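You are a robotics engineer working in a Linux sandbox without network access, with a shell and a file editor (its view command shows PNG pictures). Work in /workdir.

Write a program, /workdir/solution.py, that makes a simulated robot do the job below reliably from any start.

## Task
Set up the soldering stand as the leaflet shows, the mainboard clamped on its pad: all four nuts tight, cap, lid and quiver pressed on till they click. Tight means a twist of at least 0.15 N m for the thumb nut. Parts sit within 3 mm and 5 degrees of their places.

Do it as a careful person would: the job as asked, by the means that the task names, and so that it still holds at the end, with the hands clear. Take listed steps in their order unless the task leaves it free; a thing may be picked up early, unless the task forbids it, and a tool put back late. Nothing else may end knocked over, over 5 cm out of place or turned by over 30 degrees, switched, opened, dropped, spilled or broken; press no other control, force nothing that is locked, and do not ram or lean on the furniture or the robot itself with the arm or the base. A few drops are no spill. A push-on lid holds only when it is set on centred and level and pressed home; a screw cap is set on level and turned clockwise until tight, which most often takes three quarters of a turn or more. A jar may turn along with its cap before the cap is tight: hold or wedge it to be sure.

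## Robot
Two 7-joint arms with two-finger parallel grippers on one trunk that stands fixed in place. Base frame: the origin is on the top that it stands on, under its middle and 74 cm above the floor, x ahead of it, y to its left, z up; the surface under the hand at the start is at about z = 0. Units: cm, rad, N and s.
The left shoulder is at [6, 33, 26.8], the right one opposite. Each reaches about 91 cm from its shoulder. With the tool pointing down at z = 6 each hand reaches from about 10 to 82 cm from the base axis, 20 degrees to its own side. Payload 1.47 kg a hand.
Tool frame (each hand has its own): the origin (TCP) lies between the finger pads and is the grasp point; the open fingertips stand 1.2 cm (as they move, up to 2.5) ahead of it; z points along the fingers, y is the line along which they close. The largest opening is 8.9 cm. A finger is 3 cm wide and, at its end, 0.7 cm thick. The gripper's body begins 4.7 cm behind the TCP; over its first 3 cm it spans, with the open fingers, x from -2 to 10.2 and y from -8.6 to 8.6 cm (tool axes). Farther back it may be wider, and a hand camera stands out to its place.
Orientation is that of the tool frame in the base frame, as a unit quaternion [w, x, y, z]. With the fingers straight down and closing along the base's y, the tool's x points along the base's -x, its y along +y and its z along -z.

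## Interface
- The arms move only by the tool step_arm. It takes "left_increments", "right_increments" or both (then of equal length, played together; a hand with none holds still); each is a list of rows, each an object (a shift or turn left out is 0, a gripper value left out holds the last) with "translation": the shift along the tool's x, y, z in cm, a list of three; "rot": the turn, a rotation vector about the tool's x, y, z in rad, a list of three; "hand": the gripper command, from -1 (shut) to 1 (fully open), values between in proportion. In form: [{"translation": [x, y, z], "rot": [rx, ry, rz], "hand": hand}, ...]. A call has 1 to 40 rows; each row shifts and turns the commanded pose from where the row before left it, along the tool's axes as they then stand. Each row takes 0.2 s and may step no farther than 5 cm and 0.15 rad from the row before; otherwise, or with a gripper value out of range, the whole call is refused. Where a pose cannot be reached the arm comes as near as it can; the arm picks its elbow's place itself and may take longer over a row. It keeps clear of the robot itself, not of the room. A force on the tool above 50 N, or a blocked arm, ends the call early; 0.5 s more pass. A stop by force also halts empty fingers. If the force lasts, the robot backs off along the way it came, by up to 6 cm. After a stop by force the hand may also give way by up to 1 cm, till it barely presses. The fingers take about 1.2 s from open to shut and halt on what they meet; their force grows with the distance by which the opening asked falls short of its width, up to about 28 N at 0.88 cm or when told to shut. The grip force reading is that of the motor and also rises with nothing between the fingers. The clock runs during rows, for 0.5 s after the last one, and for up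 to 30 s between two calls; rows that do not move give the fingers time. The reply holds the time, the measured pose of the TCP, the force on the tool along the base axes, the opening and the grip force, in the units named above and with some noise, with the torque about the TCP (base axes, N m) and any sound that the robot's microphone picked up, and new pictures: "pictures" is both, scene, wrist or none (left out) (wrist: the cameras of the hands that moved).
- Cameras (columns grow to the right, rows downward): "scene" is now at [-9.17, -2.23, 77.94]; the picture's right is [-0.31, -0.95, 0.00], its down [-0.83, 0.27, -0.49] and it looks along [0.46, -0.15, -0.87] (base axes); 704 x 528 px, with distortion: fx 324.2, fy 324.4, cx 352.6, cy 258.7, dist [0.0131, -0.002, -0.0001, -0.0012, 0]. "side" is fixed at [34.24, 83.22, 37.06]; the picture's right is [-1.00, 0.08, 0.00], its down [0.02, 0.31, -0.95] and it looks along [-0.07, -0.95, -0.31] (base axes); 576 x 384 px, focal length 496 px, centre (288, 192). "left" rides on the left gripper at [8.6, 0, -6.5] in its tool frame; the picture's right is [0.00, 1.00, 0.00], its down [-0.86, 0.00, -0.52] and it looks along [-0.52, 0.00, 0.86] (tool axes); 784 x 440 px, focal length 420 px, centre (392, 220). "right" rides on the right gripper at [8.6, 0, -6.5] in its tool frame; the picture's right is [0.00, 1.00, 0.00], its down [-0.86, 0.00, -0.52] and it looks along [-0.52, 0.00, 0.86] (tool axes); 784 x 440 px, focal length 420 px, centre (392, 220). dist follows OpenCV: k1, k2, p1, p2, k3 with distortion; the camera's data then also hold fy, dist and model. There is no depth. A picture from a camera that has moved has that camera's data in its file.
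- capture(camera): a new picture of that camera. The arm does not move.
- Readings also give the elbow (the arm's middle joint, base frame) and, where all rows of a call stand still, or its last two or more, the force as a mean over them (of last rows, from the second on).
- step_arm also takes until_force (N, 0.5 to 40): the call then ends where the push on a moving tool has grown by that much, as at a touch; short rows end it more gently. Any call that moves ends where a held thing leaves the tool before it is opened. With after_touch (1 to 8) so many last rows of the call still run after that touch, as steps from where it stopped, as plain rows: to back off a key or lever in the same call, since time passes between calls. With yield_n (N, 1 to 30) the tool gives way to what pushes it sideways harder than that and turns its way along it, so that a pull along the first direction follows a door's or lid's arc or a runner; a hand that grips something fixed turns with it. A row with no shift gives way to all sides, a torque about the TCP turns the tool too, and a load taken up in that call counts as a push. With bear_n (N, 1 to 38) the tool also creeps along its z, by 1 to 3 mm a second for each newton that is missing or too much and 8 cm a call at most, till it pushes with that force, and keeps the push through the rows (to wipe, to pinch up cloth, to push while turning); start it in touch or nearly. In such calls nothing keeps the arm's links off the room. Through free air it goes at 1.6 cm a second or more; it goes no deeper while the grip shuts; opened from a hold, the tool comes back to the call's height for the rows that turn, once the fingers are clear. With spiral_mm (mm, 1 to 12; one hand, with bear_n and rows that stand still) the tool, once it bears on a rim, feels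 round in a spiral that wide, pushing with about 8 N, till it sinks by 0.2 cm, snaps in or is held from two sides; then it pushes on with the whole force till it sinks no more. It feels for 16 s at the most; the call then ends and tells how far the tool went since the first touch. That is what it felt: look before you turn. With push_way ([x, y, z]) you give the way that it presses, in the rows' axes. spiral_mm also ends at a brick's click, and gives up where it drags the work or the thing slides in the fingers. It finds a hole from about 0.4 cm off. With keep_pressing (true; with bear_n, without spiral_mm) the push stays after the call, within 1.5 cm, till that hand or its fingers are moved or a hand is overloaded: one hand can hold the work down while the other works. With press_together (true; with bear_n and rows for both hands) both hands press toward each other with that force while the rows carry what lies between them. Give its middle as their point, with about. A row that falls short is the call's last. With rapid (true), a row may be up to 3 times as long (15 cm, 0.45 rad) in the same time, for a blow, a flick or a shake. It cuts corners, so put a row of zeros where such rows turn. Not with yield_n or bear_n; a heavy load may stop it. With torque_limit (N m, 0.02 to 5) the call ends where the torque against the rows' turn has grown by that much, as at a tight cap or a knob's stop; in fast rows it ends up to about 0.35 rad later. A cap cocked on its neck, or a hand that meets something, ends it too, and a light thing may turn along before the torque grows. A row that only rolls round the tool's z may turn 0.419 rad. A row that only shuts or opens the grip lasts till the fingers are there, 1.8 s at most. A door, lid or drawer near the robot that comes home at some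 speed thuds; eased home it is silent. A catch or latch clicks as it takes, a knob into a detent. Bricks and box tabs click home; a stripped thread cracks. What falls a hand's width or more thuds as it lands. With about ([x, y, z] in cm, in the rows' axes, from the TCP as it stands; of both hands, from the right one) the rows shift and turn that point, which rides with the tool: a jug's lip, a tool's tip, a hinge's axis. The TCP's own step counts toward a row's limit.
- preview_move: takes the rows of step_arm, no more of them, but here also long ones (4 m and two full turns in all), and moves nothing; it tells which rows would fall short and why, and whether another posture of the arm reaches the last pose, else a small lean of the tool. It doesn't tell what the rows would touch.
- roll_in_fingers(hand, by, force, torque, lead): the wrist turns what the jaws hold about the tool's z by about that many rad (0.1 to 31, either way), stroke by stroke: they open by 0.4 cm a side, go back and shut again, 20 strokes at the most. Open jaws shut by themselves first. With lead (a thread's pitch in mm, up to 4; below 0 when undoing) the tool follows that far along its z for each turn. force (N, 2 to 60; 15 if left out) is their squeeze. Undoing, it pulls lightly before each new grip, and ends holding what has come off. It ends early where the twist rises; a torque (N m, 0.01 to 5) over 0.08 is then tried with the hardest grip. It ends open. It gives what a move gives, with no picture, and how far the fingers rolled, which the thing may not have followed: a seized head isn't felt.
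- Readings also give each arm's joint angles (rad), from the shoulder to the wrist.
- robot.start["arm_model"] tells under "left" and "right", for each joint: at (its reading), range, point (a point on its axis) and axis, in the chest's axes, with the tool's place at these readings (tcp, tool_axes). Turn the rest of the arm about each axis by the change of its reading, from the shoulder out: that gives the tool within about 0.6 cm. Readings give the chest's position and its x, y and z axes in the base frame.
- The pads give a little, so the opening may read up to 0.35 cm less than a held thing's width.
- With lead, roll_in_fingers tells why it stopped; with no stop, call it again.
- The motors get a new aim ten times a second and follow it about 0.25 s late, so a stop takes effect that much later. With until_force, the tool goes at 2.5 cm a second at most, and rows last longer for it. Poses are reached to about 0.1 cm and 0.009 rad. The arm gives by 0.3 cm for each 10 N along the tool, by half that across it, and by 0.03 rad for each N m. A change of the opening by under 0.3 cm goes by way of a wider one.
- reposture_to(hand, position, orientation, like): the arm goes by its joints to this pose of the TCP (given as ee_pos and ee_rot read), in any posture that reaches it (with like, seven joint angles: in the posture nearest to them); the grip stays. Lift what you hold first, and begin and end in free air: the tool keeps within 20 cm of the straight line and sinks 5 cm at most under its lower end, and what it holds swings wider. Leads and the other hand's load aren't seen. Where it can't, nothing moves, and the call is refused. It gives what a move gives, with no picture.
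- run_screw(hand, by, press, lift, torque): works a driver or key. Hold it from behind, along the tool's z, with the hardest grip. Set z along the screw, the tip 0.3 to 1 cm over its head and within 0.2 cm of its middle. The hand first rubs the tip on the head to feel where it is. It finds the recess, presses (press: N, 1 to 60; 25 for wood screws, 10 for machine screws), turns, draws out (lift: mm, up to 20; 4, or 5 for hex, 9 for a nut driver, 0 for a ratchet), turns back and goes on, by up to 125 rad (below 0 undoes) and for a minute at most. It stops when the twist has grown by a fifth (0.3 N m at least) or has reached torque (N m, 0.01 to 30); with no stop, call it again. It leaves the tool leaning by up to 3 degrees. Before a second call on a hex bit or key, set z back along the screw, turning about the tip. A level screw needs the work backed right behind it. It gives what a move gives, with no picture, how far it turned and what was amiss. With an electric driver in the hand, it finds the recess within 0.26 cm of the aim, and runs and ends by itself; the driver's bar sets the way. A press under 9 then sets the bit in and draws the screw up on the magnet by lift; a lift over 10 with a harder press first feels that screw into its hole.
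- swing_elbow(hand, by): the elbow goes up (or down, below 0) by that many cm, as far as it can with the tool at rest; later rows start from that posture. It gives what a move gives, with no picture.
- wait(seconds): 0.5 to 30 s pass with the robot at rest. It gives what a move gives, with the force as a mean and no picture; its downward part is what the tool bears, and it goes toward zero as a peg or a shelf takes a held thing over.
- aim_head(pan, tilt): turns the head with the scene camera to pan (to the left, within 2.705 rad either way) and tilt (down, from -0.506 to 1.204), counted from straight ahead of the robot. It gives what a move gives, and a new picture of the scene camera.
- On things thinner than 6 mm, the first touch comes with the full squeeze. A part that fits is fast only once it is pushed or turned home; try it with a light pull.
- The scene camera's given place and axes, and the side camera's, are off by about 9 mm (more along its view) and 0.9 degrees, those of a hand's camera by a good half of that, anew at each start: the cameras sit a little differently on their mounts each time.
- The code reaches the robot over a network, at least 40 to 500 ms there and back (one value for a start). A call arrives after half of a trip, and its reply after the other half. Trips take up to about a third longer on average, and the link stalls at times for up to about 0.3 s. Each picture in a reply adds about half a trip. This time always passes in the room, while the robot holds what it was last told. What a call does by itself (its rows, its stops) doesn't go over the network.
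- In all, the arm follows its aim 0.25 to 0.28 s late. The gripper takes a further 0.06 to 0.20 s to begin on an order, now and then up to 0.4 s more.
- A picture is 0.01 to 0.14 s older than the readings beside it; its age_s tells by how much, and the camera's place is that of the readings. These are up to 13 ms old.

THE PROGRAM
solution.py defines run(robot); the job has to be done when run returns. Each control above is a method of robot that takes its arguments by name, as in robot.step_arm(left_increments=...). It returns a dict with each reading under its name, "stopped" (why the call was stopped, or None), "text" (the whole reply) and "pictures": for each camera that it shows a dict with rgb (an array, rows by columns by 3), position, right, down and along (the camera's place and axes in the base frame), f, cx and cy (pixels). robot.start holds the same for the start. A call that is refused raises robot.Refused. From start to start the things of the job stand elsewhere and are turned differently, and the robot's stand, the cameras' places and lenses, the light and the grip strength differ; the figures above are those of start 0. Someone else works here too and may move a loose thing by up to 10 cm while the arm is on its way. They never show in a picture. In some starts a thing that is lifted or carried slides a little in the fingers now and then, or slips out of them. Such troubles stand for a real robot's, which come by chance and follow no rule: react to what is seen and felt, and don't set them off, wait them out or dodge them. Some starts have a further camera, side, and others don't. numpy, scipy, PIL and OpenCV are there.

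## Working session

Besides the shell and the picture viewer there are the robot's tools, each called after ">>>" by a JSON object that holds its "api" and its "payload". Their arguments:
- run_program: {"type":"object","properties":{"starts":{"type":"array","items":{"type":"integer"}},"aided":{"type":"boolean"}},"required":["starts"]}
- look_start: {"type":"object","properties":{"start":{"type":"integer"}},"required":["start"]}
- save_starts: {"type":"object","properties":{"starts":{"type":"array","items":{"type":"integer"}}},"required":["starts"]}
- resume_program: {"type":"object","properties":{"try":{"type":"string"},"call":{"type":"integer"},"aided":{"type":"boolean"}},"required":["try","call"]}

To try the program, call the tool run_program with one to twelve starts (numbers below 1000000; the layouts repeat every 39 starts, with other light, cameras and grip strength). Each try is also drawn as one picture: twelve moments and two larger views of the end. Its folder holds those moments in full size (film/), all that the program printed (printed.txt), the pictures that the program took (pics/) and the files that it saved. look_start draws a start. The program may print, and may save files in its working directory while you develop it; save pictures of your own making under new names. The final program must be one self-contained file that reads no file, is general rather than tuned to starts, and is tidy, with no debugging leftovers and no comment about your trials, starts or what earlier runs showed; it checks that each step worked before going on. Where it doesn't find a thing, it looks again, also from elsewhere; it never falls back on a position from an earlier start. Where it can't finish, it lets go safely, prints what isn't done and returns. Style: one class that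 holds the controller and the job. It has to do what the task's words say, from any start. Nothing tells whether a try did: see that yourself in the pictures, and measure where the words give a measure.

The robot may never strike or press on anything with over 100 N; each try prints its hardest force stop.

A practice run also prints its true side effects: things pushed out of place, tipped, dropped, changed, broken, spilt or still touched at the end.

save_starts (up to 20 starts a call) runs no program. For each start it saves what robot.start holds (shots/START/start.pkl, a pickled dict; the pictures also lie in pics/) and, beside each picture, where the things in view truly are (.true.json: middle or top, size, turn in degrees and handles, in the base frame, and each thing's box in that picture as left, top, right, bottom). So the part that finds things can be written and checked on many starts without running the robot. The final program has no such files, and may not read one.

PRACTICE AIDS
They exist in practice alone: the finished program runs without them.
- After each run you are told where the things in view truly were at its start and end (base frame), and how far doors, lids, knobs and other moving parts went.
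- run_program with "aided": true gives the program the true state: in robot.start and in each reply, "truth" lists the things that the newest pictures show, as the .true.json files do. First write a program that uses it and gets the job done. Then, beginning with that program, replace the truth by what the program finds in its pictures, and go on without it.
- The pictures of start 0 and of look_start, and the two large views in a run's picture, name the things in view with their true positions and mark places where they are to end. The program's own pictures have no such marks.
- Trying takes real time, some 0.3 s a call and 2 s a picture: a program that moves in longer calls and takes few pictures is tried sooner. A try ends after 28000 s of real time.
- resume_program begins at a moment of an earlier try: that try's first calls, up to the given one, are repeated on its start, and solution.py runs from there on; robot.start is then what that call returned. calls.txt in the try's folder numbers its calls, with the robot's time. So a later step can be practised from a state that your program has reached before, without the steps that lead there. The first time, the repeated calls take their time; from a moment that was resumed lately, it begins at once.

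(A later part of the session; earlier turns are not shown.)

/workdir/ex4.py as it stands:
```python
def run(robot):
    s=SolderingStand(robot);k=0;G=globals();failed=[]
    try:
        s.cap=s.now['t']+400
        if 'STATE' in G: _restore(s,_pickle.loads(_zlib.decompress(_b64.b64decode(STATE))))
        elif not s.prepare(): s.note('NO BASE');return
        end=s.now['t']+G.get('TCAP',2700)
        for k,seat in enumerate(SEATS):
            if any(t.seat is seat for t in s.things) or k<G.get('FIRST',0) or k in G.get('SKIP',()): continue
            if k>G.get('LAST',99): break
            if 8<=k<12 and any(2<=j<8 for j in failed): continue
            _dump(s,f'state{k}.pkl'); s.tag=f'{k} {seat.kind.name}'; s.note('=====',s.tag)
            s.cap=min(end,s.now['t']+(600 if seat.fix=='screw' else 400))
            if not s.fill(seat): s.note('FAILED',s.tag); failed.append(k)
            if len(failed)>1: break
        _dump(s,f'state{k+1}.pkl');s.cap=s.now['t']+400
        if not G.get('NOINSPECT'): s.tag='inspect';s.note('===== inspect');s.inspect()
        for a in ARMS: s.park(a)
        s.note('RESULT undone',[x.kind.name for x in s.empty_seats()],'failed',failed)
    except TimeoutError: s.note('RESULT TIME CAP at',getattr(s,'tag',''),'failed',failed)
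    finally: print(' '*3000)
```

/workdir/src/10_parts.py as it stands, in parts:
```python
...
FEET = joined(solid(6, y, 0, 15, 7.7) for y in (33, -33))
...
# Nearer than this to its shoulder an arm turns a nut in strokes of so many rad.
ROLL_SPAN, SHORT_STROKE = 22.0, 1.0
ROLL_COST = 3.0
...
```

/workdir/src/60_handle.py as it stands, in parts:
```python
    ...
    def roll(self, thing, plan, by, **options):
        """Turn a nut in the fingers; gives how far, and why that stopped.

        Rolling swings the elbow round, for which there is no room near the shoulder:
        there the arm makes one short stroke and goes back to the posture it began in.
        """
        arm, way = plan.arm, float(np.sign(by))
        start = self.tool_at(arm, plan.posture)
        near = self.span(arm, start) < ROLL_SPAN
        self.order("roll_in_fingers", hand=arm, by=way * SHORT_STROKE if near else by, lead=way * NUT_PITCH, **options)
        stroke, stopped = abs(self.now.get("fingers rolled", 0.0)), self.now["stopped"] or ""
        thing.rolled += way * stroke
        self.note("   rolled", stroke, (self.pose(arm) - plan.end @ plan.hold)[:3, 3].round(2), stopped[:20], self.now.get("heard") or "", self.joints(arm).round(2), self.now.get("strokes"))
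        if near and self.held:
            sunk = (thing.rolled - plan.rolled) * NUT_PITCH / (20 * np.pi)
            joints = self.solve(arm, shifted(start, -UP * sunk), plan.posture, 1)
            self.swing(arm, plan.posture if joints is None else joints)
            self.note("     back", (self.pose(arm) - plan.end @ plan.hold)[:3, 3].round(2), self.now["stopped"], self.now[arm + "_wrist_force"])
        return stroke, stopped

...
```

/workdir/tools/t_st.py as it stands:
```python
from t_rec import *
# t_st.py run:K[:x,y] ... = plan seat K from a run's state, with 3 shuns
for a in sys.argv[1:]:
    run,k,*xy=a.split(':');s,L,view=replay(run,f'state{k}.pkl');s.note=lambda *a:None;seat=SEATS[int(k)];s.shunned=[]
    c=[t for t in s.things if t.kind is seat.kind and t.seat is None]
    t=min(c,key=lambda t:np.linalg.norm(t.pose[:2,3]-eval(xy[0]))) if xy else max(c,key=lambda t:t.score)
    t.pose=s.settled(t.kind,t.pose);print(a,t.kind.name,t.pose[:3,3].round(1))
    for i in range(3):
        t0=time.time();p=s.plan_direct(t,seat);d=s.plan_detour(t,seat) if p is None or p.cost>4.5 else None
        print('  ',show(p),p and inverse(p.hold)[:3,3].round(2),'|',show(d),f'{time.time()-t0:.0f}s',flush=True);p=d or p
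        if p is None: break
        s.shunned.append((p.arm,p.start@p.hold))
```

```bash
cd /workdir; grep "rolled\|back" runs/018_start124/printed.txt | sed 's/0\././g;s/  */ /g' | awk 'NR<5 || NR%14<2' | cut -c1-140;  grep "rolled" runs/018_start124/printed.txt | tail -12 | sed 's/0\././g;s/  */ /g'; grep -c rolled runs/018_start124/printed.txt
```

```text
538.7 #263 rolled .995 [-.13 -.08 .51] [ .6 -.74 -.46 3.16 -.47 .7 1.41] 1
54.3 #264 back [-.08 -.03 .62] None [-.4, .2, -.1]
546.9 #265 rolled .995 [-.1 -.06 .6 ] [ .6 -.74 -.45 3.16 -.47 .71 1.42] 1
548.5 #266 back [-.08 -. .6 ] None [-.1, -.4, -.1]
589.5 #276 back [-.13 -.05 .61] None [.2, .5, -.1]
596.5 #277 rolled .995 [-.13 -.05 .57] [ .6 -.74 -.44 3.16 -.46 .7 1.41] 1
647.2 #290 back [-.13 -.06 .61] None [.1, .9, -1.0]
653.6 #291 rolled .995 [-.14 -.07 .59] [ .6 -.74 -.44 3.16 -.46 .71 1.41] 1
704.8 #304 back [-.06 -.07 .63] None [-.1, .1, 1.8]
711.2 #305 rolled .995 [-.1 -.07 .58] [ .6 -.74 -.45 3.16 -.47 .71 1.42] 1
762.1 #318 back [-.07 -.06 .19] None [.2, -1.0, .0]
768.8 #319 rolled .995 [-.1 -.09 .16] [ .64 -.72 -.51 3.16 -.53 .69 1.45] 1
819.4 #332 back [-.12 -.1 -.02] None [-.6, -.3, -.3]
826.0 #333 rolled .995 [-.14 -.07 -.01] [ .64 -.71 -.52 3.16 -.54 .68 1.46] 1
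906.9 #346 back [-.09 -.05 -.02] None [.9, .0, .6]
921.6 #347 rolled .995 [-.11 -.01 -.06] [ .7 -.71 -.59 3.15 -.6 .7 1.12] 2
989.7 #360 back [-.07 -.12 -.16] None [.2, -.3, -.9]
1003.9 #361 rolled .995 [-.16 -.03 -.21] [ .66 -.7 -.56 3.16 -.57 .68 1.5 ] 2
889.7 #343 rolled .995 [-.09 -.07 -.09] [ .63 -.69 -.5 3.16 -.51 .67 1.05] 2
905.7 #345 rolled .995 [-.1 -.05 -.08] [ .69 -.71 -.59 3.15 -.6 .7 1.13] 2
921.6 #347 rolled .995 [-.11 -.01 -.06] [ .7 -.71 -.59 3.15 -.6 .7 1.12] 2
93.1 #349 rolled .995 [-.14 -.03 -.1 ] [ .65 -.71 -.53 3.16 -.55 .68 1.46] 1
946.5 #351 rolled .995 [-.19 -.04 -.08] [ .68 -.72 -.59 3.16 -.6 .7 .87] 2
954.1 #353 rolled .995 [-.14 -.04 -.09] [ .65 -.71 -.54 3.16 -.55 .68 1.46] 1
97.8 #355 rolled .995 [-.15 -.02 -.3 ] [ .69 -.7 -.6 3.15 -.61 .68 .86] 2
979.2 #357 rolled .995 [-.18 .03 -.16] [ .66 -.71 -.55 3.16 -.57 .68 1.48] 1
988.1 #359 rolled .995 [-.07 -.01 -.19] [ .63 -.69 -.51 3.16 -.52 .66 1.44] 1
1003.9 #361 rolled .995 [-.16 -.03 -.21] [ .66 -.7 -.56 3.16 -.57 .68 1.5 ] 2
1017.8 #363 rolled .192 [-.11 -.03 -.29] the twist at the wri [ .92 -.83 -.92 3.12 -.91 .83 .99] 2
1031.0 #365 rolled .192 [-.13 -.02 -.31] the twist at the wri [ .92 -.83 -.92 3.12 -.92 .83 .98] 2
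52
```

```bash
cd /workdir; sed -i 's/ROLL_SPAN, SHORT_STROKE = 22.0, 1.0/ROLL_SPAN, SHORT_STROKE = 22.0, 0.8/' src/10_parts.py; sed -i 's/shifted(start, -UP \* sunk), plan.posture, 1)/shifted(start, -UP * sunk), plan.posture)/' src/60_handle.py; sed -i 's/(600 if seat.fix/(800 if seat.fix/' ex4.py; ./mk.sh ex4.py
cd tools; python3 t_plan.py 13 | head
```

```text
13 [33. -2.] -90 12s 
   spacer@[52. 23.] t87 l c5.4 sl[3, 70] DETOUR off[-1.3  0.   2.5] to[55. 40.] tilt20 7s
   nut@[46. -6.] t21 r c2.0 sl[21, 0] 0s
   nut@[15. 35.] t0 l c3.6 sl[20, 20] DETOUR off[0.3 0.  3.1] to[55. 40.] tilt0 2s
   quiver@[ 60. -28.] t0 r c3.7 sl[20, 20] 0s
   iron@[ 30. -40.] t90 r c4.4 sl[21, 50] 0s
```

>>> {"api": "run_program", "payload": {"starts": [160,161,162,165,166,167,168,170,172,173,175,178]}}

```text
start 160: the program ran to its end; ended at 2297 s after 654 calls; force stops 0; side effects: none; picture: runs/019_start160/film.png
truly, at the start (base frame, cm): soldering stand base middle [29.8, -27.3, 2.4], turned -95.0 degrees; small heat pad middle [44.3, 12.3, 0.9], turned -140.0 degrees; customer mainboard middle [22.6, -4.3, 1.5], turned -90.0 degrees; black spacer middle [17.8, -16.7, 0.5], turned 138.0 degrees; black spacer middle [43.8, -16.8, 0.5], turned -123.0 degrees; black spacer middle [42.9, -24.3, 0.5], turned -137.0 degrees; black spacer middle [44.7, -41.0, 0.5], turned -15.0 degrees; clamp bar middle [39.2, 0.5, 1.6], turned 0.0 degrees; clamp bar middle [43.8, 0.5, 1.6], turned 0.0 degrees; large solder reel middle [18.9, -50.2, 1.9], turned 165.0 degrees; sealed rosin tin middle [30.8, -49.7, 1.4], turned -171.0 degrees; brass wool pot middle [55.5, -56.0, 1.4], turned 22.0 degrees; tip wiper middle [31.0, -70.2, 0.7], turned -41.0 degrees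; cordless iron middle [31.7, -62.3, 2.1], turned -90.0 degrees; thumb nut middle [31.8, 1.0, 1.2], turned -23.0 degrees; thumb nut middle [38.6, -8.1, 1.2], turned -7.0 degrees
truly, at the end (base frame, cm): soldering stand base middle [29.8, -27.3, 2.4], turned -95.0 degrees; small heat pad middle [29.9, -25.8, 1.5], turned -95.0 degrees; customer mainboard middle [29.8, -25.8, 2.0], turned -95.0 degrees; black spacer middle [33.7, -28.9, 1.5], turned 73.0 degrees; black spacer middle [25.7, -28.3, 1.5], turned 105.0 degrees; black spacer middle [34.2, -23.4, 1.5], turned 178.0 degrees; black spacer middle [26.2, -22.7, 1.5], turned 178.0 degrees; clamp bar middle [30.2, -23.1, 2.3], turned -96.0 degrees; clamp bar middle [29.7, -28.6, 2.3], turned -94.0 degrees; large solder reel middle [33.9, -16.6, 2.4], turned -119.0 degrees; sealed rosin tin middle [27.0, -16.0, 1.9], turned -97.0 degrees; brass wool pot middle [32.6, -34.4, 2.4], turned 73.0 degrees; tip wiper middle [25.2, -33.9, 1.7], turned 85.0 degrees; cordless iron middle [23.8, -38.1, 2.1], turned -105.0 degrees; thumb nut middle [33.6, -29.0, 3.2], turned -157.0 degrees; thumb nut middle [26.2, -22.7, 3.2], turned -79.0 degrees

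start 161: the program ran to its end; ended at 1707 s after 524 calls; force stops 0; side effects: none; picture: runs/019_start161/film.png
truly, at the start (base frame, cm): soldering stand base middle [32.4, -1.7, 2.4], turned -88.0 degrees; small heat pad middle [57.0, 29.6, 0.5], turned 108.0 degrees; customer mainboard middle [27.6, 20.7, 1.5], turned -90.0 degrees; black spacer middle [21.4, -1.2, 0.5], turned 32.0 degrees; black spacer middle [43.2, 4.5, 0.5], turned 107.0 degrees; black spacer middle [52.8, 39.4, 0.5], turned -96.0 degrees; black spacer middle [43.1, -6.4, 0.5], turned -100.0 degrees; clamp bar middle [44.2, 25.5, 1.6], turned 0.0 degrees; clamp bar middle [48.8, 25.5, 1.6], turned 0.0 degrees; large solder reel middle [28.1, -21.3, 1.9], turned -68.0 degrees; sealed rosin tin middle [29.5, -30.8, 1.4], turned 5.0 degrees; brass wool pot middle [12.7, 0.3, 1.4], turned 69.0 degrees; tip wiper middle [45.5, -15.3, 0.7], turned 105.0 degrees; cordless iron middle [36.7, -37.3, 2.1], turned -90.0 degrees; thumb nut middle [40.3, 38.4, 0.7], turned 9.0 degrees; thumb nut middle [26.5, 40.9, 0.7], turned 170.0 degrees
truly, at the end (base frame, cm): soldering stand base middle [32.4, -1.7, 2.4], turned -88.0 degrees; small heat pad middle [32.4, -0.2, 1.5], turned -88.0 degrees; customer mainboard middle [32.4, -0.2, 2.0], turned -88.0 degrees; black spacer middle [28.4, -3.1, 1.5], turned 104.0 degrees; black spacer middle [28.3, 2.5, 1.5], turned -166.0 degrees; black spacer middle [36.5, -2.9, 1.5], turned -90.0 degrees; clamp bar middle [32.5, -3.0, 2.3], turned 92.0 degrees; clamp bar middle [32.2, 2.6, 2.3], turned 93.0 degrees; large solder reel middle [35.2, 9.5, 2.4], turned -35.0 degrees; sealed rosin tin middle [28.2, 9.2, 1.9], turned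 71.0 degrees; brass wool pot middle [36.0, -8.3, 2.4], turned 91.0 degrees; tip wiper middle [28.7, -8.9, 1.7], turned 92.0 degrees; cordless iron middle [32.3, -13.9, 10.7], turned -95.0 degrees; thumb nut middle [28.2, 2.5, 3.2], turned -92.0 degrees; thumb nut middle [28.4, -3.1, 3.2], turned 74.0 degrees; thumb nut middle [36.4, -2.8, 3.2], turned 37.0 degrees

start 162: the program ran to its end; ended at 1800 s after 303 calls; force stops 0; side effects: none; picture: runs/019_start162/film.png
truly, at the start (base frame, cm): soldering stand base middle [33.3, -22.0, 2.4], turned -90.0 degrees; small heat pad middle [24.3, 15.7, 1.0], turned -1.0 degrees; customer mainboard middle [27.1, 1.2, 1.5], turned -91.0 degrees; black spacer middle [47.3, -17.6, 0.5], turned -32.0 degrees; black spacer middle [40.8, 4.9, 1.0], turned 81.0 degrees; black spacer middle [23.6, 9.7, 1.0], turned -174.0 degrees; black spacer middle [26.0, 6.7, 1.0], turned -20.0 degrees; clamp bar middle [43.8, 5.7, 1.6], turned -1.0 degrees; clamp bar middle [48.4, 5.6, 1.6], turned -1.0 degrees; large solder reel middle [29.2, -45.2, 1.9], turned -134.0 degrees; sealed rosin tin middle [34.8, -71.3, 0.9], turned -99.0 degrees; brass wool pot middle [15.7, -25.5, 1.4], turned 160.0 degrees; tip wiper middle [15.6, -49.4, 1.0], turned 79.0 degrees; cordless iron middle [30.7, -58.8, 2.1], turned -90.0 degrees; thumb nut middle [49.8, -10.5, 0.7], turned -75.0 degrees; thumb nut middle [56.3, 9.0, 0.7], turned 87.0 degrees
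truly, at the end (base frame, cm): soldering stand base middle [33.3, -22.0, 2.4], turned -90.0 degrees; small heat pad middle [33.2, -20.6, 1.5], turned 90.0 degrees; customer mainboard middle [33.2, -20.5, 2.0], turned -90.0 degrees; black spacer middle [37.3, -17.7, 1.5], turned -59.0 degrees; black spacer middle [37.2, -23.4, 1.5], turned -24.0 degrees; black spacer middle [29.3, -17.7, 1.5], turned 130.0 degrees; black spacer middle [29.3, -23.3, 1.5], turned -28.0 degrees; clamp bar middle [33.2, -23.4, 2.3], turned -90.0 degrees; clamp bar middle [33.2, -17.7, 2.3], turned -90.0 degrees; large solder reel middle [29.2, -45.2, 1.9], turned -134.0 degrees; sealed rosin tin middle [34.8, -71.3, 0.9], turned -99.0 degrees; brass wool pot middle [15.7, -25.5, 1.4], turned 160.0 degrees; tip wiper middle [15.6, -49.4, 1.0], turned 79.0 degrees; cordless iron middle [30.7, -58.8, 2.1], turned -90.0 degrees; thumb nut middle [49.8, -10.5, 0.7], turned -75.0 degrees; thumb nut middle [29.3, -17.7, 3.2], turned -116.0 degrees

start 165: the program ran to its end; ended at 2267 s after 701 calls; force stops 0; side effects: none; picture: runs/019_start165/film.png
truly, at the start (base frame, cm): soldering stand base middle [28.3, -7.0, 2.4], turned -90.0 degrees; small heat pad middle [26.1, 29.7, 1.0], turned -112.0 degrees; customer mainboard middle [22.6, 15.7, 1.5], turned -90.0 degrees; black spacer middle [37.8, 33.8, 0.5], turned 119.0 degrees; black spacer middle [41.1, 3.4, 0.5], turned -101.0 degrees; black spacer middle [45.2, 2.8, 0.5], turned 142.0 degrees; black spacer middle [12.4, 20.6, 0.5], turned 76.0 degrees; clamp bar middle [39.2, 20.5, 1.6], turned 0.0 degrees; clamp bar middle [43.8, 20.5, 1.6], turned 0.0 degrees; large solder reel middle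 [41.3, -18.8, 1.4], turned 5.0 degrees; sealed rosin tin middle [52.3, -34.8, 0.9], turned -158.0 degrees; brass wool pot middle [10.6, -0.5, 1.4], turned -158.0 degrees; tip wiper middle [33.9, -31.7, 1.2], turned 161.0 degrees; cordless iron middle [31.7, -42.3, 2.1], turned -90.0 degrees; thumb nut middle [35.4, 23.9, 1.2], turned 83.0 degrees; thumb nut middle [51.9, 25.0, 0.7], turned 137.0 degrees
truly, at the end (base frame, cm): soldering stand base middle [28.3, -7.0, 2.4], turned -90.0 degrees; small heat pad middle [28.3, -5.5, 1.5], turned 90.0 degrees; customer mainboard middle [28.2, -5.5, 2.0], turned -90.0 degrees; black spacer middle [32.3, -2.7, 1.5], turned 52.0 degrees; black spacer middle [24.3, -8.3, 1.5], turned -129.0 degrees; black spacer middle [24.3, -2.7, 1.5], turned 38.0 degrees; black spacer middle [32.3, -8.3, 1.5], turned 101.0 degrees; clamp bar middle [28.3, -2.7, 2.3], turned 90.0 degrees; clamp bar middle [28.3, -8.4, 2.3], turned 90.0 degrees; large solder reel middle [31.5, 4.1, 2.4], turned 14.0 degrees; sealed rosin tin middle [24.6, 4.1, 1.9], turned -21.0 degrees; brass wool pot middle [31.8, -13.8, 2.4], turned -113.0 degrees; tip wiper middle [24.3, -13.9, 1.7], turned -90.0 degrees; cordless iron middle [22.9, -19.5, 2.0], turned 75.0 degrees; thumb nut middle [24.3, -2.7, 3.2], turned 43.0 degrees; thumb nut middle [32.3, -2.7, 3.2], turned 71.0 degrees

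start 166: the program ran to its end; ended at 1940 s after 526 calls; force stops 0; side effects: none; picture: runs/019_start166/film.png
truly, at the start (base frame, cm): soldering stand base middle [33.3, 8.0, 2.4], turned -90.0 degrees; small heat pad middle [14.9, 47.6, 0.9], turned -83.0 degrees; customer mainboard middle [23.2, 33.0, 1.5], turned -72.0 degrees; black spacer middle [37.8, 51.1, 1.0], turned -11.0 degrees; black spacer middle [44.7, 11.9, 0.5], turned 5.0 degrees; black spacer middle [20.0, 13.0, 0.5], turned 89.0 degrees; black spacer middle [55.3, 37.1, 0.5], turned -120.0 degrees; clamp bar middle [37.6, 42.7, 1.6], turned 18.0 degrees; clamp bar middle [42.0, 44.1, 1.6], turned 18.0 degrees; large solder reel middle [17.2, -6.4, 1.4], turned -92.0 degrees; sealed rosin tin middle [37.4, -10.7, 1.4], turned -80.0 degrees; brass wool pot middle [45.0, 4.1, 1.4], turned 103.0 degrees; tip wiper middle [40.5, -35.1, 0.7], turned 171.0 degrees; cordless iron middle [36.7, -27.3, 2.1], turned -90.0 degrees; thumb nut middle [13.5, 8.2, 0.7], turned -47.0 degrees; thumb nut middle [45.0, 22.5, 0.7], turned 111.0 degrees
truly, at the end (base frame, cm): soldering stand base middle [33.3, 8.0, 2.4], turned -90.0 degrees; small heat pad middle [33.3, 9.5, 1.5], turned 90.0 degrees; customer mainboard middle [33.3, 9.6, 2.0], turned -90.0 degrees; black spacer middle [37.3, 6.8, 1.5], turned -57.0 degrees; black spacer middle [29.3, 6.7, 1.5], turned -16.0 degrees; black spacer middle [29.3, 12.3, 1.5], turned 74.0 degrees; black spacer middle [37.3, 12.4, 1.5], turned -145.0 degrees; clamp bar middle [33.4, 6.7, 2.3], turned 90.0 degrees; clamp bar middle [33.3, 12.3, 2.3], turned 90.0 degrees; large solder reel middle [36.5, 19.1, 2.4], turned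 -54.0 degrees; sealed rosin tin middle [29.6, 19.0, 1.9], turned -55.0 degrees; brass wool pot middle [36.8, 1.2, 2.4], turned 109.0 degrees; tip wiper middle [29.3, 1.0, 1.7], turned -90.0 degrees; cordless iron middle [32.7, -4.2, 10.7], turned -94.0 degrees; thumb nut middle [29.3, 6.7, 3.2], turned -94.0 degrees; thumb nut middle [29.3, 12.3, 3.2], turned 81.0 degrees

start 167: the program ran to its end; ended at 1822 s after 550 calls; force stops 0; side effects: none; picture: runs/019_start167/film.png
truly, at the start (base frame, cm): soldering stand base middle [32.3, 8.3, 2.4], turned -90.0 degrees; small heat pad middle [21.6, 47.0, 0.8], turned -13.0 degrees; customer mainboard middle [27.6, 30.7, 1.5], turned -90.0 degrees; black spacer middle [16.8, 21.5, 0.5], turned 164.0 degrees; black spacer middle [22.2, 23.2, 0.5], turned -62.0 degrees; black spacer middle [29.7, 36.6, 1.0], turned -73.0 degrees; black spacer middle [52.4, 47.9, 0.5], turned 131.0 degrees; clamp bar middle [44.2, 35.5, 1.6], turned 0.0 degrees; clamp bar middle [48.8, 35.5, 1.6], turned 0.0 degrees; large solder reel middle [40.6, -14.0, 1.9], turned 73.0 degrees; sealed rosin tin middle [48.9, -2.4, 0.9], turned 176.0 degrees; brass wool pot middle [57.0, -19.7, 1.4], turned -68.0 degrees; tip wiper middle [37.2, -36.7, 0.7], turned 176.0 degrees; cordless iron middle [36.7, -27.3, 2.1], turned -90.0 degrees; thumb nut middle [37.9, 26.7, 1.2], turned 133.0 degrees; thumb nut middle [34.4, 32.4, 1.2], turned -169.0 degrees
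truly, at the end (base frame, cm): soldering stand base middle [32.2, 8.4, 2.4], turned -90.0 degrees; small heat pad middle [32.2, 9.8, 1.5], turned -90.0 degrees; customer mainboard middle [32.2, 9.8, 2.0], turned -89.0 degrees; black spacer middle [36.2, 12.7, 1.5], turned 176.0 degrees; black spacer middle [28.2, 7.0, 1.5], turned -67.0 degrees; black spacer middle [36.3, 7.0, 1.5], turned -111.0 degrees; black spacer middle [28.2, 12.7, 1.5], turned 63.0 degrees; clamp bar middle [32.3, 12.6, 2.3], turned -90.0 degrees; clamp bar middle [32.3, 7.0, 2.3], turned 90.0 degrees; large solder reel middle [35.5, 19.3, 2.4], turned 104.0 degrees; sealed rosin tin middle [28.3, 19.4, 1.9], turned -55.0 degrees; brass wool pot middle [35.7, 1.6, 2.4], turned 69.0 degrees; tip wiper middle [28.3, 1.4, 1.7], turned -89.0 degrees; cordless iron middle [31.8, -3.8, 10.7], turned -91.0 degrees; thumb nut middle [28.2, 12.6, 3.2], turned -98.0 degrees; thumb nut middle [36.2, 12.7, 3.2], turned 137.0 degrees

start 168: the program ran to its end; ended at 1897 s after 555 calls; force stops 0; side effects: none; picture: runs/019_start168/film.png
truly, at the start (base frame, cm): soldering stand base middle [33.7, -27.7, 2.4], turned -90.0 degrees; small heat pad middle [55.2, 6.6, 0.8], turned -55.0 degrees; customer mainboard middle [27.7, -5.2, 1.5], turned -88.0 degrees; black spacer middle [25.2, 15.1, 0.5], turned 53.0 degrees; black spacer middle [19.8, -25.1, 0.5], turned -105.0 degrees; black spacer middle [46.9, 7.3, 1.0], turned 99.0 degrees; black spacer middle [33.0, 14.3, 0.5], turned -23.0 degrees; clamp bar middle [44.1, 0.2, 1.6], turned 2.0 degrees; clamp bar middle [48.7, 0.4, 1.6], turned 2.0 degrees; large solder reel middle [48.5, -39.9, 1.4], turned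 -171.0 degrees; sealed rosin tin middle [57.8, -55.6, 0.9], turned -166.0 degrees; brass wool pot middle [40.5, -51.4, 1.9], turned -147.0 degrees; tip wiper middle [18.5, -33.2, 0.7], turned 172.0 degrees; cordless iron middle [36.7, -62.3, 2.1], turned -90.0 degrees; thumb nut middle [54.7, 17.1, 0.7], turned 11.0 degrees; thumb nut middle [37.6, 15.0, 0.7], turned 55.0 degrees
truly, at the end (base frame, cm): soldering stand base middle [33.7, -27.7, 2.4], turned -90.0 degrees; small heat pad middle [33.7, -26.2, 1.5], turned -90.0 degrees; customer mainboard middle [33.8, -26.1, 2.0], turned -90.0 degrees; black spacer middle [37.6, -23.4, 1.5], turned 1.0 degrees; black spacer middle [29.6, -23.4, 1.5], turned -121.0 degrees; black spacer middle [37.7, -29.1, 1.5], turned 18.0 degrees; black spacer middle [29.7, -29.0, 1.5], turned -56.0 degrees; clamp bar middle [33.6, -23.5, 2.3], turned -90.0 degrees; clamp bar middle [33.6, -29.1, 2.3], turned -90.0 degrees; large solder reel middle [36.8, -16.8, 2.4], turned 3.0 degrees; sealed rosin tin middle [30.0, -16.8, 1.9], turned -53.0 degrees; brass wool pot middle [37.1, -34.5, 2.4], turned -119.0 degrees; tip wiper middle [29.7, -34.8, 1.7], turned 90.0 degrees; cordless iron middle [33.1, -39.9, 10.7], turned -96.0 degrees; thumb nut middle [37.7, -23.4, 3.2], turned -65.0 degrees; thumb nut middle [37.7, -29.0, 3.2], turned -26.0 degrees

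start 170: the program ran to its end; ended at 2488 s after 816 calls; force stops 0; side effects: none; picture: runs/019_start170/film.png
truly, at the start (base frame, cm): soldering stand base middle [33.3, -2.0, 2.4], turned -90.0 degrees; small heat pad middle [22.4, 32.9, 0.9], turned 79.0 degrees; customer mainboard middle [27.6, 20.7, 1.5], turned -90.0 degrees; black spacer middle [15.4, 6.9, 0.5], turned -68.0 degrees; black spacer middle [47.4, -12.8, 0.5], turned -171.0 degrees; black spacer middle [20.6, 3.7, 0.5], turned 66.0 degrees; black spacer middle [22.6, 10.0, 0.5], turned 98.0 degrees; clamp bar middle [44.2, 25.5, 1.6], turned 0.0 degrees; clamp bar middle [48.8, 25.5, 1.6], turned 0.0 degrees; large solder reel middle [62.2, -30.1, 1.4], turned -22.0 degrees; sealed rosin tin middle [32.8, -47.5, 0.9], turned 130.0 degrees; brass wool pot middle [13.5, -11.2, 1.4], turned -157.0 degrees; tip wiper middle [48.0, -30.7, 1.2], turned 18.0 degrees; cordless iron middle [36.7, -37.3, 2.1], turned -90.0 degrees; thumb nut middle [31.8, 33.5, 1.2], turned 12.0 degrees; thumb nut middle [45.2, 9.7, 0.7], turned -71.0 degrees
truly, at the end (base frame, cm): soldering stand base middle [33.3, -2.0, 2.4], turned -90.0 degrees; small heat pad middle [33.4, -0.5, 1.5], turned 90.0 degrees; customer mainboard middle [33.2, -0.5, 2.0], turned -90.0 degrees; black spacer middle [37.2, 2.3, 1.5], turned 25.0 degrees; black spacer middle [29.3, 2.4, 1.5], turned 85.0 degrees; clamp bar middle [33.2, 2.4, 2.3], turned 90.0 degrees; clamp bar middle [33.4, -3.3, 2.3], turned 90.0 degrees; large solder reel middle [36.5, 9.1, 2.4], turned 110.0 degrees; sealed rosin tin middle [29.5, 9.1, 1.9], turned -141.0 degrees; brass wool pot middle [36.8, -8.7, 2.4],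 turned -101.0 degrees; tip wiper middle [29.4, -8.9, 1.7], turned 90.0 degrees; cordless iron middle [32.4, -12.6, 4.7], turned 104.0 degrees; thumb nut middle [29.3, -3.3, 3.2], turned -92.0 degrees; thumb nut middle [37.3, -3.2, 3.2], turned 145.0 degrees; thumb nut middle [29.3, 2.3, 3.2], turned -65.0 degrees; thumb nut middle [37.3, 2.4, 3.2], turned 68.0 degrees

start 172: the program ran to its end; ended at 2146 s after 771 calls; force stops 0; side effects: none; picture: runs/019_start172/film.png
truly, at the start (base frame, cm): soldering stand base middle [35.8, -1.6, 2.4], turned -92.0 degrees; small heat pad middle [22.0, 34.1, 0.9], turned 107.0 degrees; customer mainboard middle [27.6, 20.7, 1.5], turned -90.0 degrees; black spacer middle [43.4, 43.8, 0.5], turned 87.0 degrees; black spacer middle [39.5, 43.7, 0.5], turned 137.0 degrees; black spacer middle [45.7, 39.8, 0.5], turned -18.0 degrees; black spacer middle [16.6, 13.2, 0.5], turned 66.0 degrees; clamp bar middle [44.2, 25.5, 1.6], turned 0.0 degrees; clamp bar middle [48.8, 25.5, 1.6], turned 0.0 degrees; large solder reel middle [48.5, 0.6, 1.4], turned 167.0 degrees; sealed rosin tin middle [52.8, -33.4, 1.1], turned -174.0 degrees; brass wool pot middle [21.9, -26.2, 1.7], turned -94.0 degrees; tip wiper middle [35.3, -49.7, 0.7], turned -65.0 degrees; cordless iron middle [36.7, -37.3, 2.1], turned -90.0 degrees; thumb nut middle [32.6, 16.2, 1.2], turned 159.0 degrees; thumb nut middle [49.0, 6.9, 0.7], turned 22.0 degrees
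truly, at the end (base frame, cm): soldering stand base middle [35.6, -1.5, 2.4], turned -91.0 degrees; small heat pad middle [35.7, 0.0, 1.5], turned -91.0 degrees; customer mainboard middle [35.7, 0.0, 2.0], turned -91.0 degrees; black spacer middle [31.6, -2.7, 1.5], turned 26.0 degrees; black spacer middle [39.6, -2.8, 1.5], turned 59.0 degrees; black spacer middle [39.7, 2.7, 1.5], turned -67.0 degrees; black spacer middle [31.7, 2.9, 1.5], turned 36.0 degrees; clamp bar middle [35.8, 2.8, 2.3], turned 89.0 degrees; clamp bar middle [35.5, -2.8, 2.3], turned 89.0 degrees; large solder reel middle [39.2, 9.4, 2.4], turned -82.0 degrees; sealed rosin tin middle [32.2, 9.6, 1.9], turned -120.0 degrees; brass wool pot middle [38.9, -8.3, 2.4], turned -51.0 degrees; tip wiper middle [31.5, -8.4, 1.7], turned 89.0 degrees; cordless iron middle [27.7, -13.1, 1.8], turned -92.0 degrees; thumb nut middle [32.5, 14.7, 1.0], turned 173.0 degrees; thumb nut middle [31.6, -2.7, 3.2], turned 81.0 degrees

start 173: the program ran to its end; ended at 2594 s after 573 calls; force stops 0; side effects: none; picture: runs/019_start173/film.png
truly, at the start (base frame, cm): soldering stand base middle [33.3, -2.0, 2.4], turned -90.0 degrees; small heat pad middle [17.6, 34.5, 1.0], turned -103.0 degrees; customer mainboard middle [19.3, 22.1, 1.5], turned -82.0 degrees; black spacer middle [48.1, 4.1, 0.5], turned 115.0 degrees; black spacer middle [21.7, -8.3, 0.5], turned -163.0 degrees; black spacer middle [47.0, 14.0, 0.5], turned -157.0 degrees; black spacer middle [19.5, 10.0, 0.5], turned -74.0 degrees; clamp bar middle [35.1, 29.2, 1.6], turned 8.0 degrees; clamp bar middle [39.6, 29.9, 1.6], turned 8.0 degrees; large solder reel middle [39.3, -21.7, 1.9], turned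 37.0 degrees; sealed rosin tin middle [26.1, -31.1, 1.4], turned 75.0 degrees; brass wool pot middle [23.6, -23.8, 1.9], turned 46.0 degrees; tip wiper middle [31.8, -20.8, 1.2], turned -122.0 degrees; cordless iron middle [36.7, -37.3, 2.1], turned -90.0 degrees; thumb nut middle [29.9, 29.6, 1.2], turned 178.0 degrees; thumb nut middle [44.5, -1.4, 0.7], turned 151.0 degrees
truly, at the end (base frame, cm): soldering stand base middle [33.2, -2.0, 2.4], turned -90.0 degrees; small heat pad middle [33.2, -0.5, 1.5], turned -90.0 degrees; customer mainboard middle [33.1, -0.5, 2.0], turned -88.0 degrees; black spacer middle [29.2, -3.3, 1.5], turned -154.0 degrees; black spacer middle [29.2, 2.4, 1.5], turned -170.0 degrees; black spacer middle [37.2, -3.3, 1.5], turned -64.0 degrees; black spacer middle [37.2, 2.3, 1.5], turned -116.0 degrees; clamp bar middle [33.2, -3.3, 2.3], turned 89.0 degrees; clamp bar middle [33.1, 2.2, 2.3], turned 90.0 degrees; large solder reel middle [36.4, 9.0, 2.4], turned 78.0 degrees; sealed rosin tin middle [29.4, 9.1, 1.9], turned 130.0 degrees; brass wool pot middle [36.6, -8.8, 2.4], turned 64.0 degrees; tip wiper middle [29.2, -9.0, 1.7], turned -90.0 degrees; cordless iron middle [32.6, -14.2, 10.7], turned -91.0 degrees; thumb nut middle [37.2, 2.3, 3.2], turned 87.0 degrees; thumb nut middle [37.2, -3.3, 3.2], turned 134.0 degrees

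start 175: the program ran to its end; ended at 2209 s after 673 calls; force stops 0; side effects: none; picture: runs/019_start175/film.png
truly, at the start (base frame, cm): soldering stand base middle [31.9, -12.3, 2.4], turned -85.0 degrees; small heat pad middle [27.5, 19.7, 1.0], turned -90.0 degrees; customer mainboard middle [27.6, 10.7, 1.5], turned -90.0 degrees; black spacer middle [44.1, -12.6, 0.5], turned 111.0 degrees; black spacer middle [14.5, 7.0, 0.5], turned -16.0 degrees; black spacer middle [13.5, 27.0, 0.5], turned 33.0 degrees; black spacer middle [44.0, -20.6, 0.5], turned -63.0 degrees; clamp bar middle [44.2, 15.5, 1.6], turned 0.0 degrees; clamp bar middle [48.8, 15.5, 1.6], turned 0.0 degrees; large solder reel middle [36.5, -55.4, 1.4], turned 52.0 degrees; sealed rosin tin middle [34.2, -39.8, 1.4], turned 106.0 degrees; brass wool pot middle [14.2, -23.1, 1.4], turned 22.0 degrees; tip wiper middle [20.5, -55.6, 0.7], turned -99.0 degrees; cordless iron middle [36.7, -47.3, 2.1], turned -90.0 degrees; thumb nut middle [56.8, 20.9, 0.7], turned 175.0 degrees; thumb nut middle [46.1, -6.2, 0.7], turned -39.0 degrees
truly, at the end (base frame, cm): soldering stand base middle [31.8, -12.3, 2.4], turned -85.0 degrees; small heat pad middle [31.7, -10.8, 1.5], turned -84.0 degrees; customer mainboard middle [31.7, -10.8, 2.0], turned -84.0 degrees; black spacer middle [28.0, -13.9, 1.5], turned 132.0 degrees; black spacer middle [27.4, -8.3, 1.5], turned -24.0 degrees; black spacer middle [35.4, -7.6, 1.5], turned 6.0 degrees; black spacer middle [35.9, -13.2, 1.5], turned -42.0 degrees; clamp bar middle [32.0, -13.6, 2.3], turned 96.0 degrees; clamp bar middle [31.5, -7.9, 2.3], turned 96.0 degrees; large solder reel middle [34.1, -1.0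, 2.4], turned 139.0 degrees; sealed rosin tin middle [27.1, -1.6, 1.9], turned 173.0 degrees; brass wool pot middle [35.8, -18.7, 2.4], turned -23.0 degrees; tip wiper middle [28.5, -19.6, 1.7], turned 95.0 degrees; cordless iron middle [36.7, -47.3, 2.1], turned -90.0 degrees; thumb nut middle [27.5, -8.4, 3.2], turned 94.0 degrees; thumb nut middle [35.4, -7.6, 3.2], turned -80.0 degrees

start 178: the program ran to its end; ended at 2414 s after 818 calls; force stops 0; side effects: none; picture: runs/019_start178/film.png
truly, at the start (base frame, cm): soldering stand base middle [33.3, 8.0, 2.4], turned -90.0 degrees; small heat pad middle [27.5, 39.7, 1.0], turned -90.0 degrees; customer mainboard middle [27.6, 30.7, 1.5], turned -90.0 degrees; black spacer middle [56.4, 42.9, 0.5], turned -84.0 degrees; black spacer middle [13.9, 22.8, 0.5], turned -116.0 degrees; black spacer middle [47.1, 22.8, 0.5], turned 35.0 degrees; black spacer middle [20.6, 23.4, 0.5], turned 52.0 degrees; clamp bar middle [44.2, 35.5, 1.6], turned 0.0 degrees; clamp bar middle [48.8, 35.5, 1.6], turned 0.0 degrees; large solder reel middle [27.2, -36.0, 1.4], turned 128.0 degrees; sealed rosin tin middle [9.2, -17.3, 0.9], turned -34.0 degrees; brass wool pot middle [17.3, -8.5, 1.4], turned 85.0 degrees; tip wiper middle [32.4, -10.9, 1.2], turned -72.0 degrees; cordless iron middle [37.4, -26.5, 2.1], turned -90.0 degrees; thumb nut middle [20.0, 30.4, 0.7], turned 11.0 degrees; thumb nut middle [48.2, 18.4, 0.7], turned -136.0 degrees
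truly, at the end (base frame, cm): soldering stand base middle [33.3, 8.0, 2.4], turned -90.0 degrees; small heat pad middle [33.3, 9.5, 1.5], turned 90.0 degrees; customer mainboard middle [33.2, 9.4, 2.0], turned -88.0 degrees; black spacer middle [37.3, 12.3, 1.5], turned -127.0 degrees; black spacer middle [29.3, 6.7, 1.5], turned 113.0 degrees; black spacer middle [29.4, 12.3, 1.5], turned 69.0 degrees; clamp bar middle [33.4, 6.7, 2.3], turned -90.0 degrees; clamp bar middle [33.3, 12.1, 3.0], turned -93.0 degrees; large solder reel middle [36.6, 19.0, 2.4], turned -135.0 degrees; sealed rosin tin middle [29.6, 19.0, 1.9], turned -142.0 degrees; brass wool pot middle [36.7, 1.3, 2.4], turned 109.0 degrees; tip wiper middle [29.4, 1.1, 1.7], turned -90.0 degrees; cordless iron middle [32.7, -4.1, 10.7], turned -95.0 degrees; thumb nut middle [29.3, 6.7, 3.2], turned -23.0 degrees; thumb nut middle [37.3, 6.7, 3.2], turned -62.0 degrees; thumb nut middle [29.3, 12.3, 3.4], turned -21.0 degrees
```

```bash
cd /workdir; ls runs | tail -15; for n in 160 161 162 165 166 167 168 170 172 173 175 178; do echo "## $n"; grep -h "FAILED\|RESULT\|FELL" runs/019_start$n/printed.txt | cut -c1-220; done
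```

```text
016_start124
017_start124
018_start124
019_start160
019_start161
019_start162
019_start165
019_start166
019_start167
019_start168
019_start170
019_start172
019_start173
019_start175
019_start178
## 160
2296.4 #654 RESULT TIME CAP at 19 iron failed []
## 161
1707.1 #524 RESULT undone [] failed []
## 162
1799.7 #303 RESULT TIME CAP at 9 nut failed []
## 165
1283.2 #354 FELL nut [49.  35.9  0.1] from 4.0
2266.5 #700 RESULT TIME CAP at 19 iron failed []
## 166
1939.7 #526 RESULT undone [] failed []
## 167
139.9 #70 FELL pad [32.4  9.7  1.1] from 6.2
1821.6 #550 RESULT undone [] failed []
## 168
1897.0 #555 RESULT undone [] failed []
## 170
203.1 #92 FELL pad [45.1  8.9  1.5] from 12.1
448.6 #216 FELL spacer [37.2 -3.4  3.3] from 4.8
1781.7 #537 FELL pot [36.6 -8.8  1.1] from 4.4
1910.7 #601 FELL quiver [ 36.2 -14.1   1.1] from 3.8
2230.2 #697 FAILED 18 quiver
2469.8 #809 FAILED 19 iron
2488.0 #816 RESULT undone ['quiver', 'iron'] failed [18, 19]
## 172
1015.8 #318 FELL nut [32.7 16.   0. ] from 5.2
1500.7 #460 FAILED 11 nut
2146.4 #771 RESULT undone ['nut', 'quiver', 'iron'] failed [11]
## 173
2593.6 #573 RESULT undone ['quiver'] failed []
## 175
1058.9 #314 FELL nut [43.3 -0.   0.1] from 2.5
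1967.7 #574 FELL quiver [ 53.  -36.2   0.1] from 7.3
2027.1 #597 FELL quiver [ 49.3 -60.7   2.2] from 4.4
2208.5 #673 RESULT TIME CAP at 18 quiver failed []
## 178
1267.4 #500 FAILED 9 nut
2376.6 #804 FAILED 19 iron
2413.9 #817 RESULT undone ['nut', 'iron'] failed [9, 19]
```

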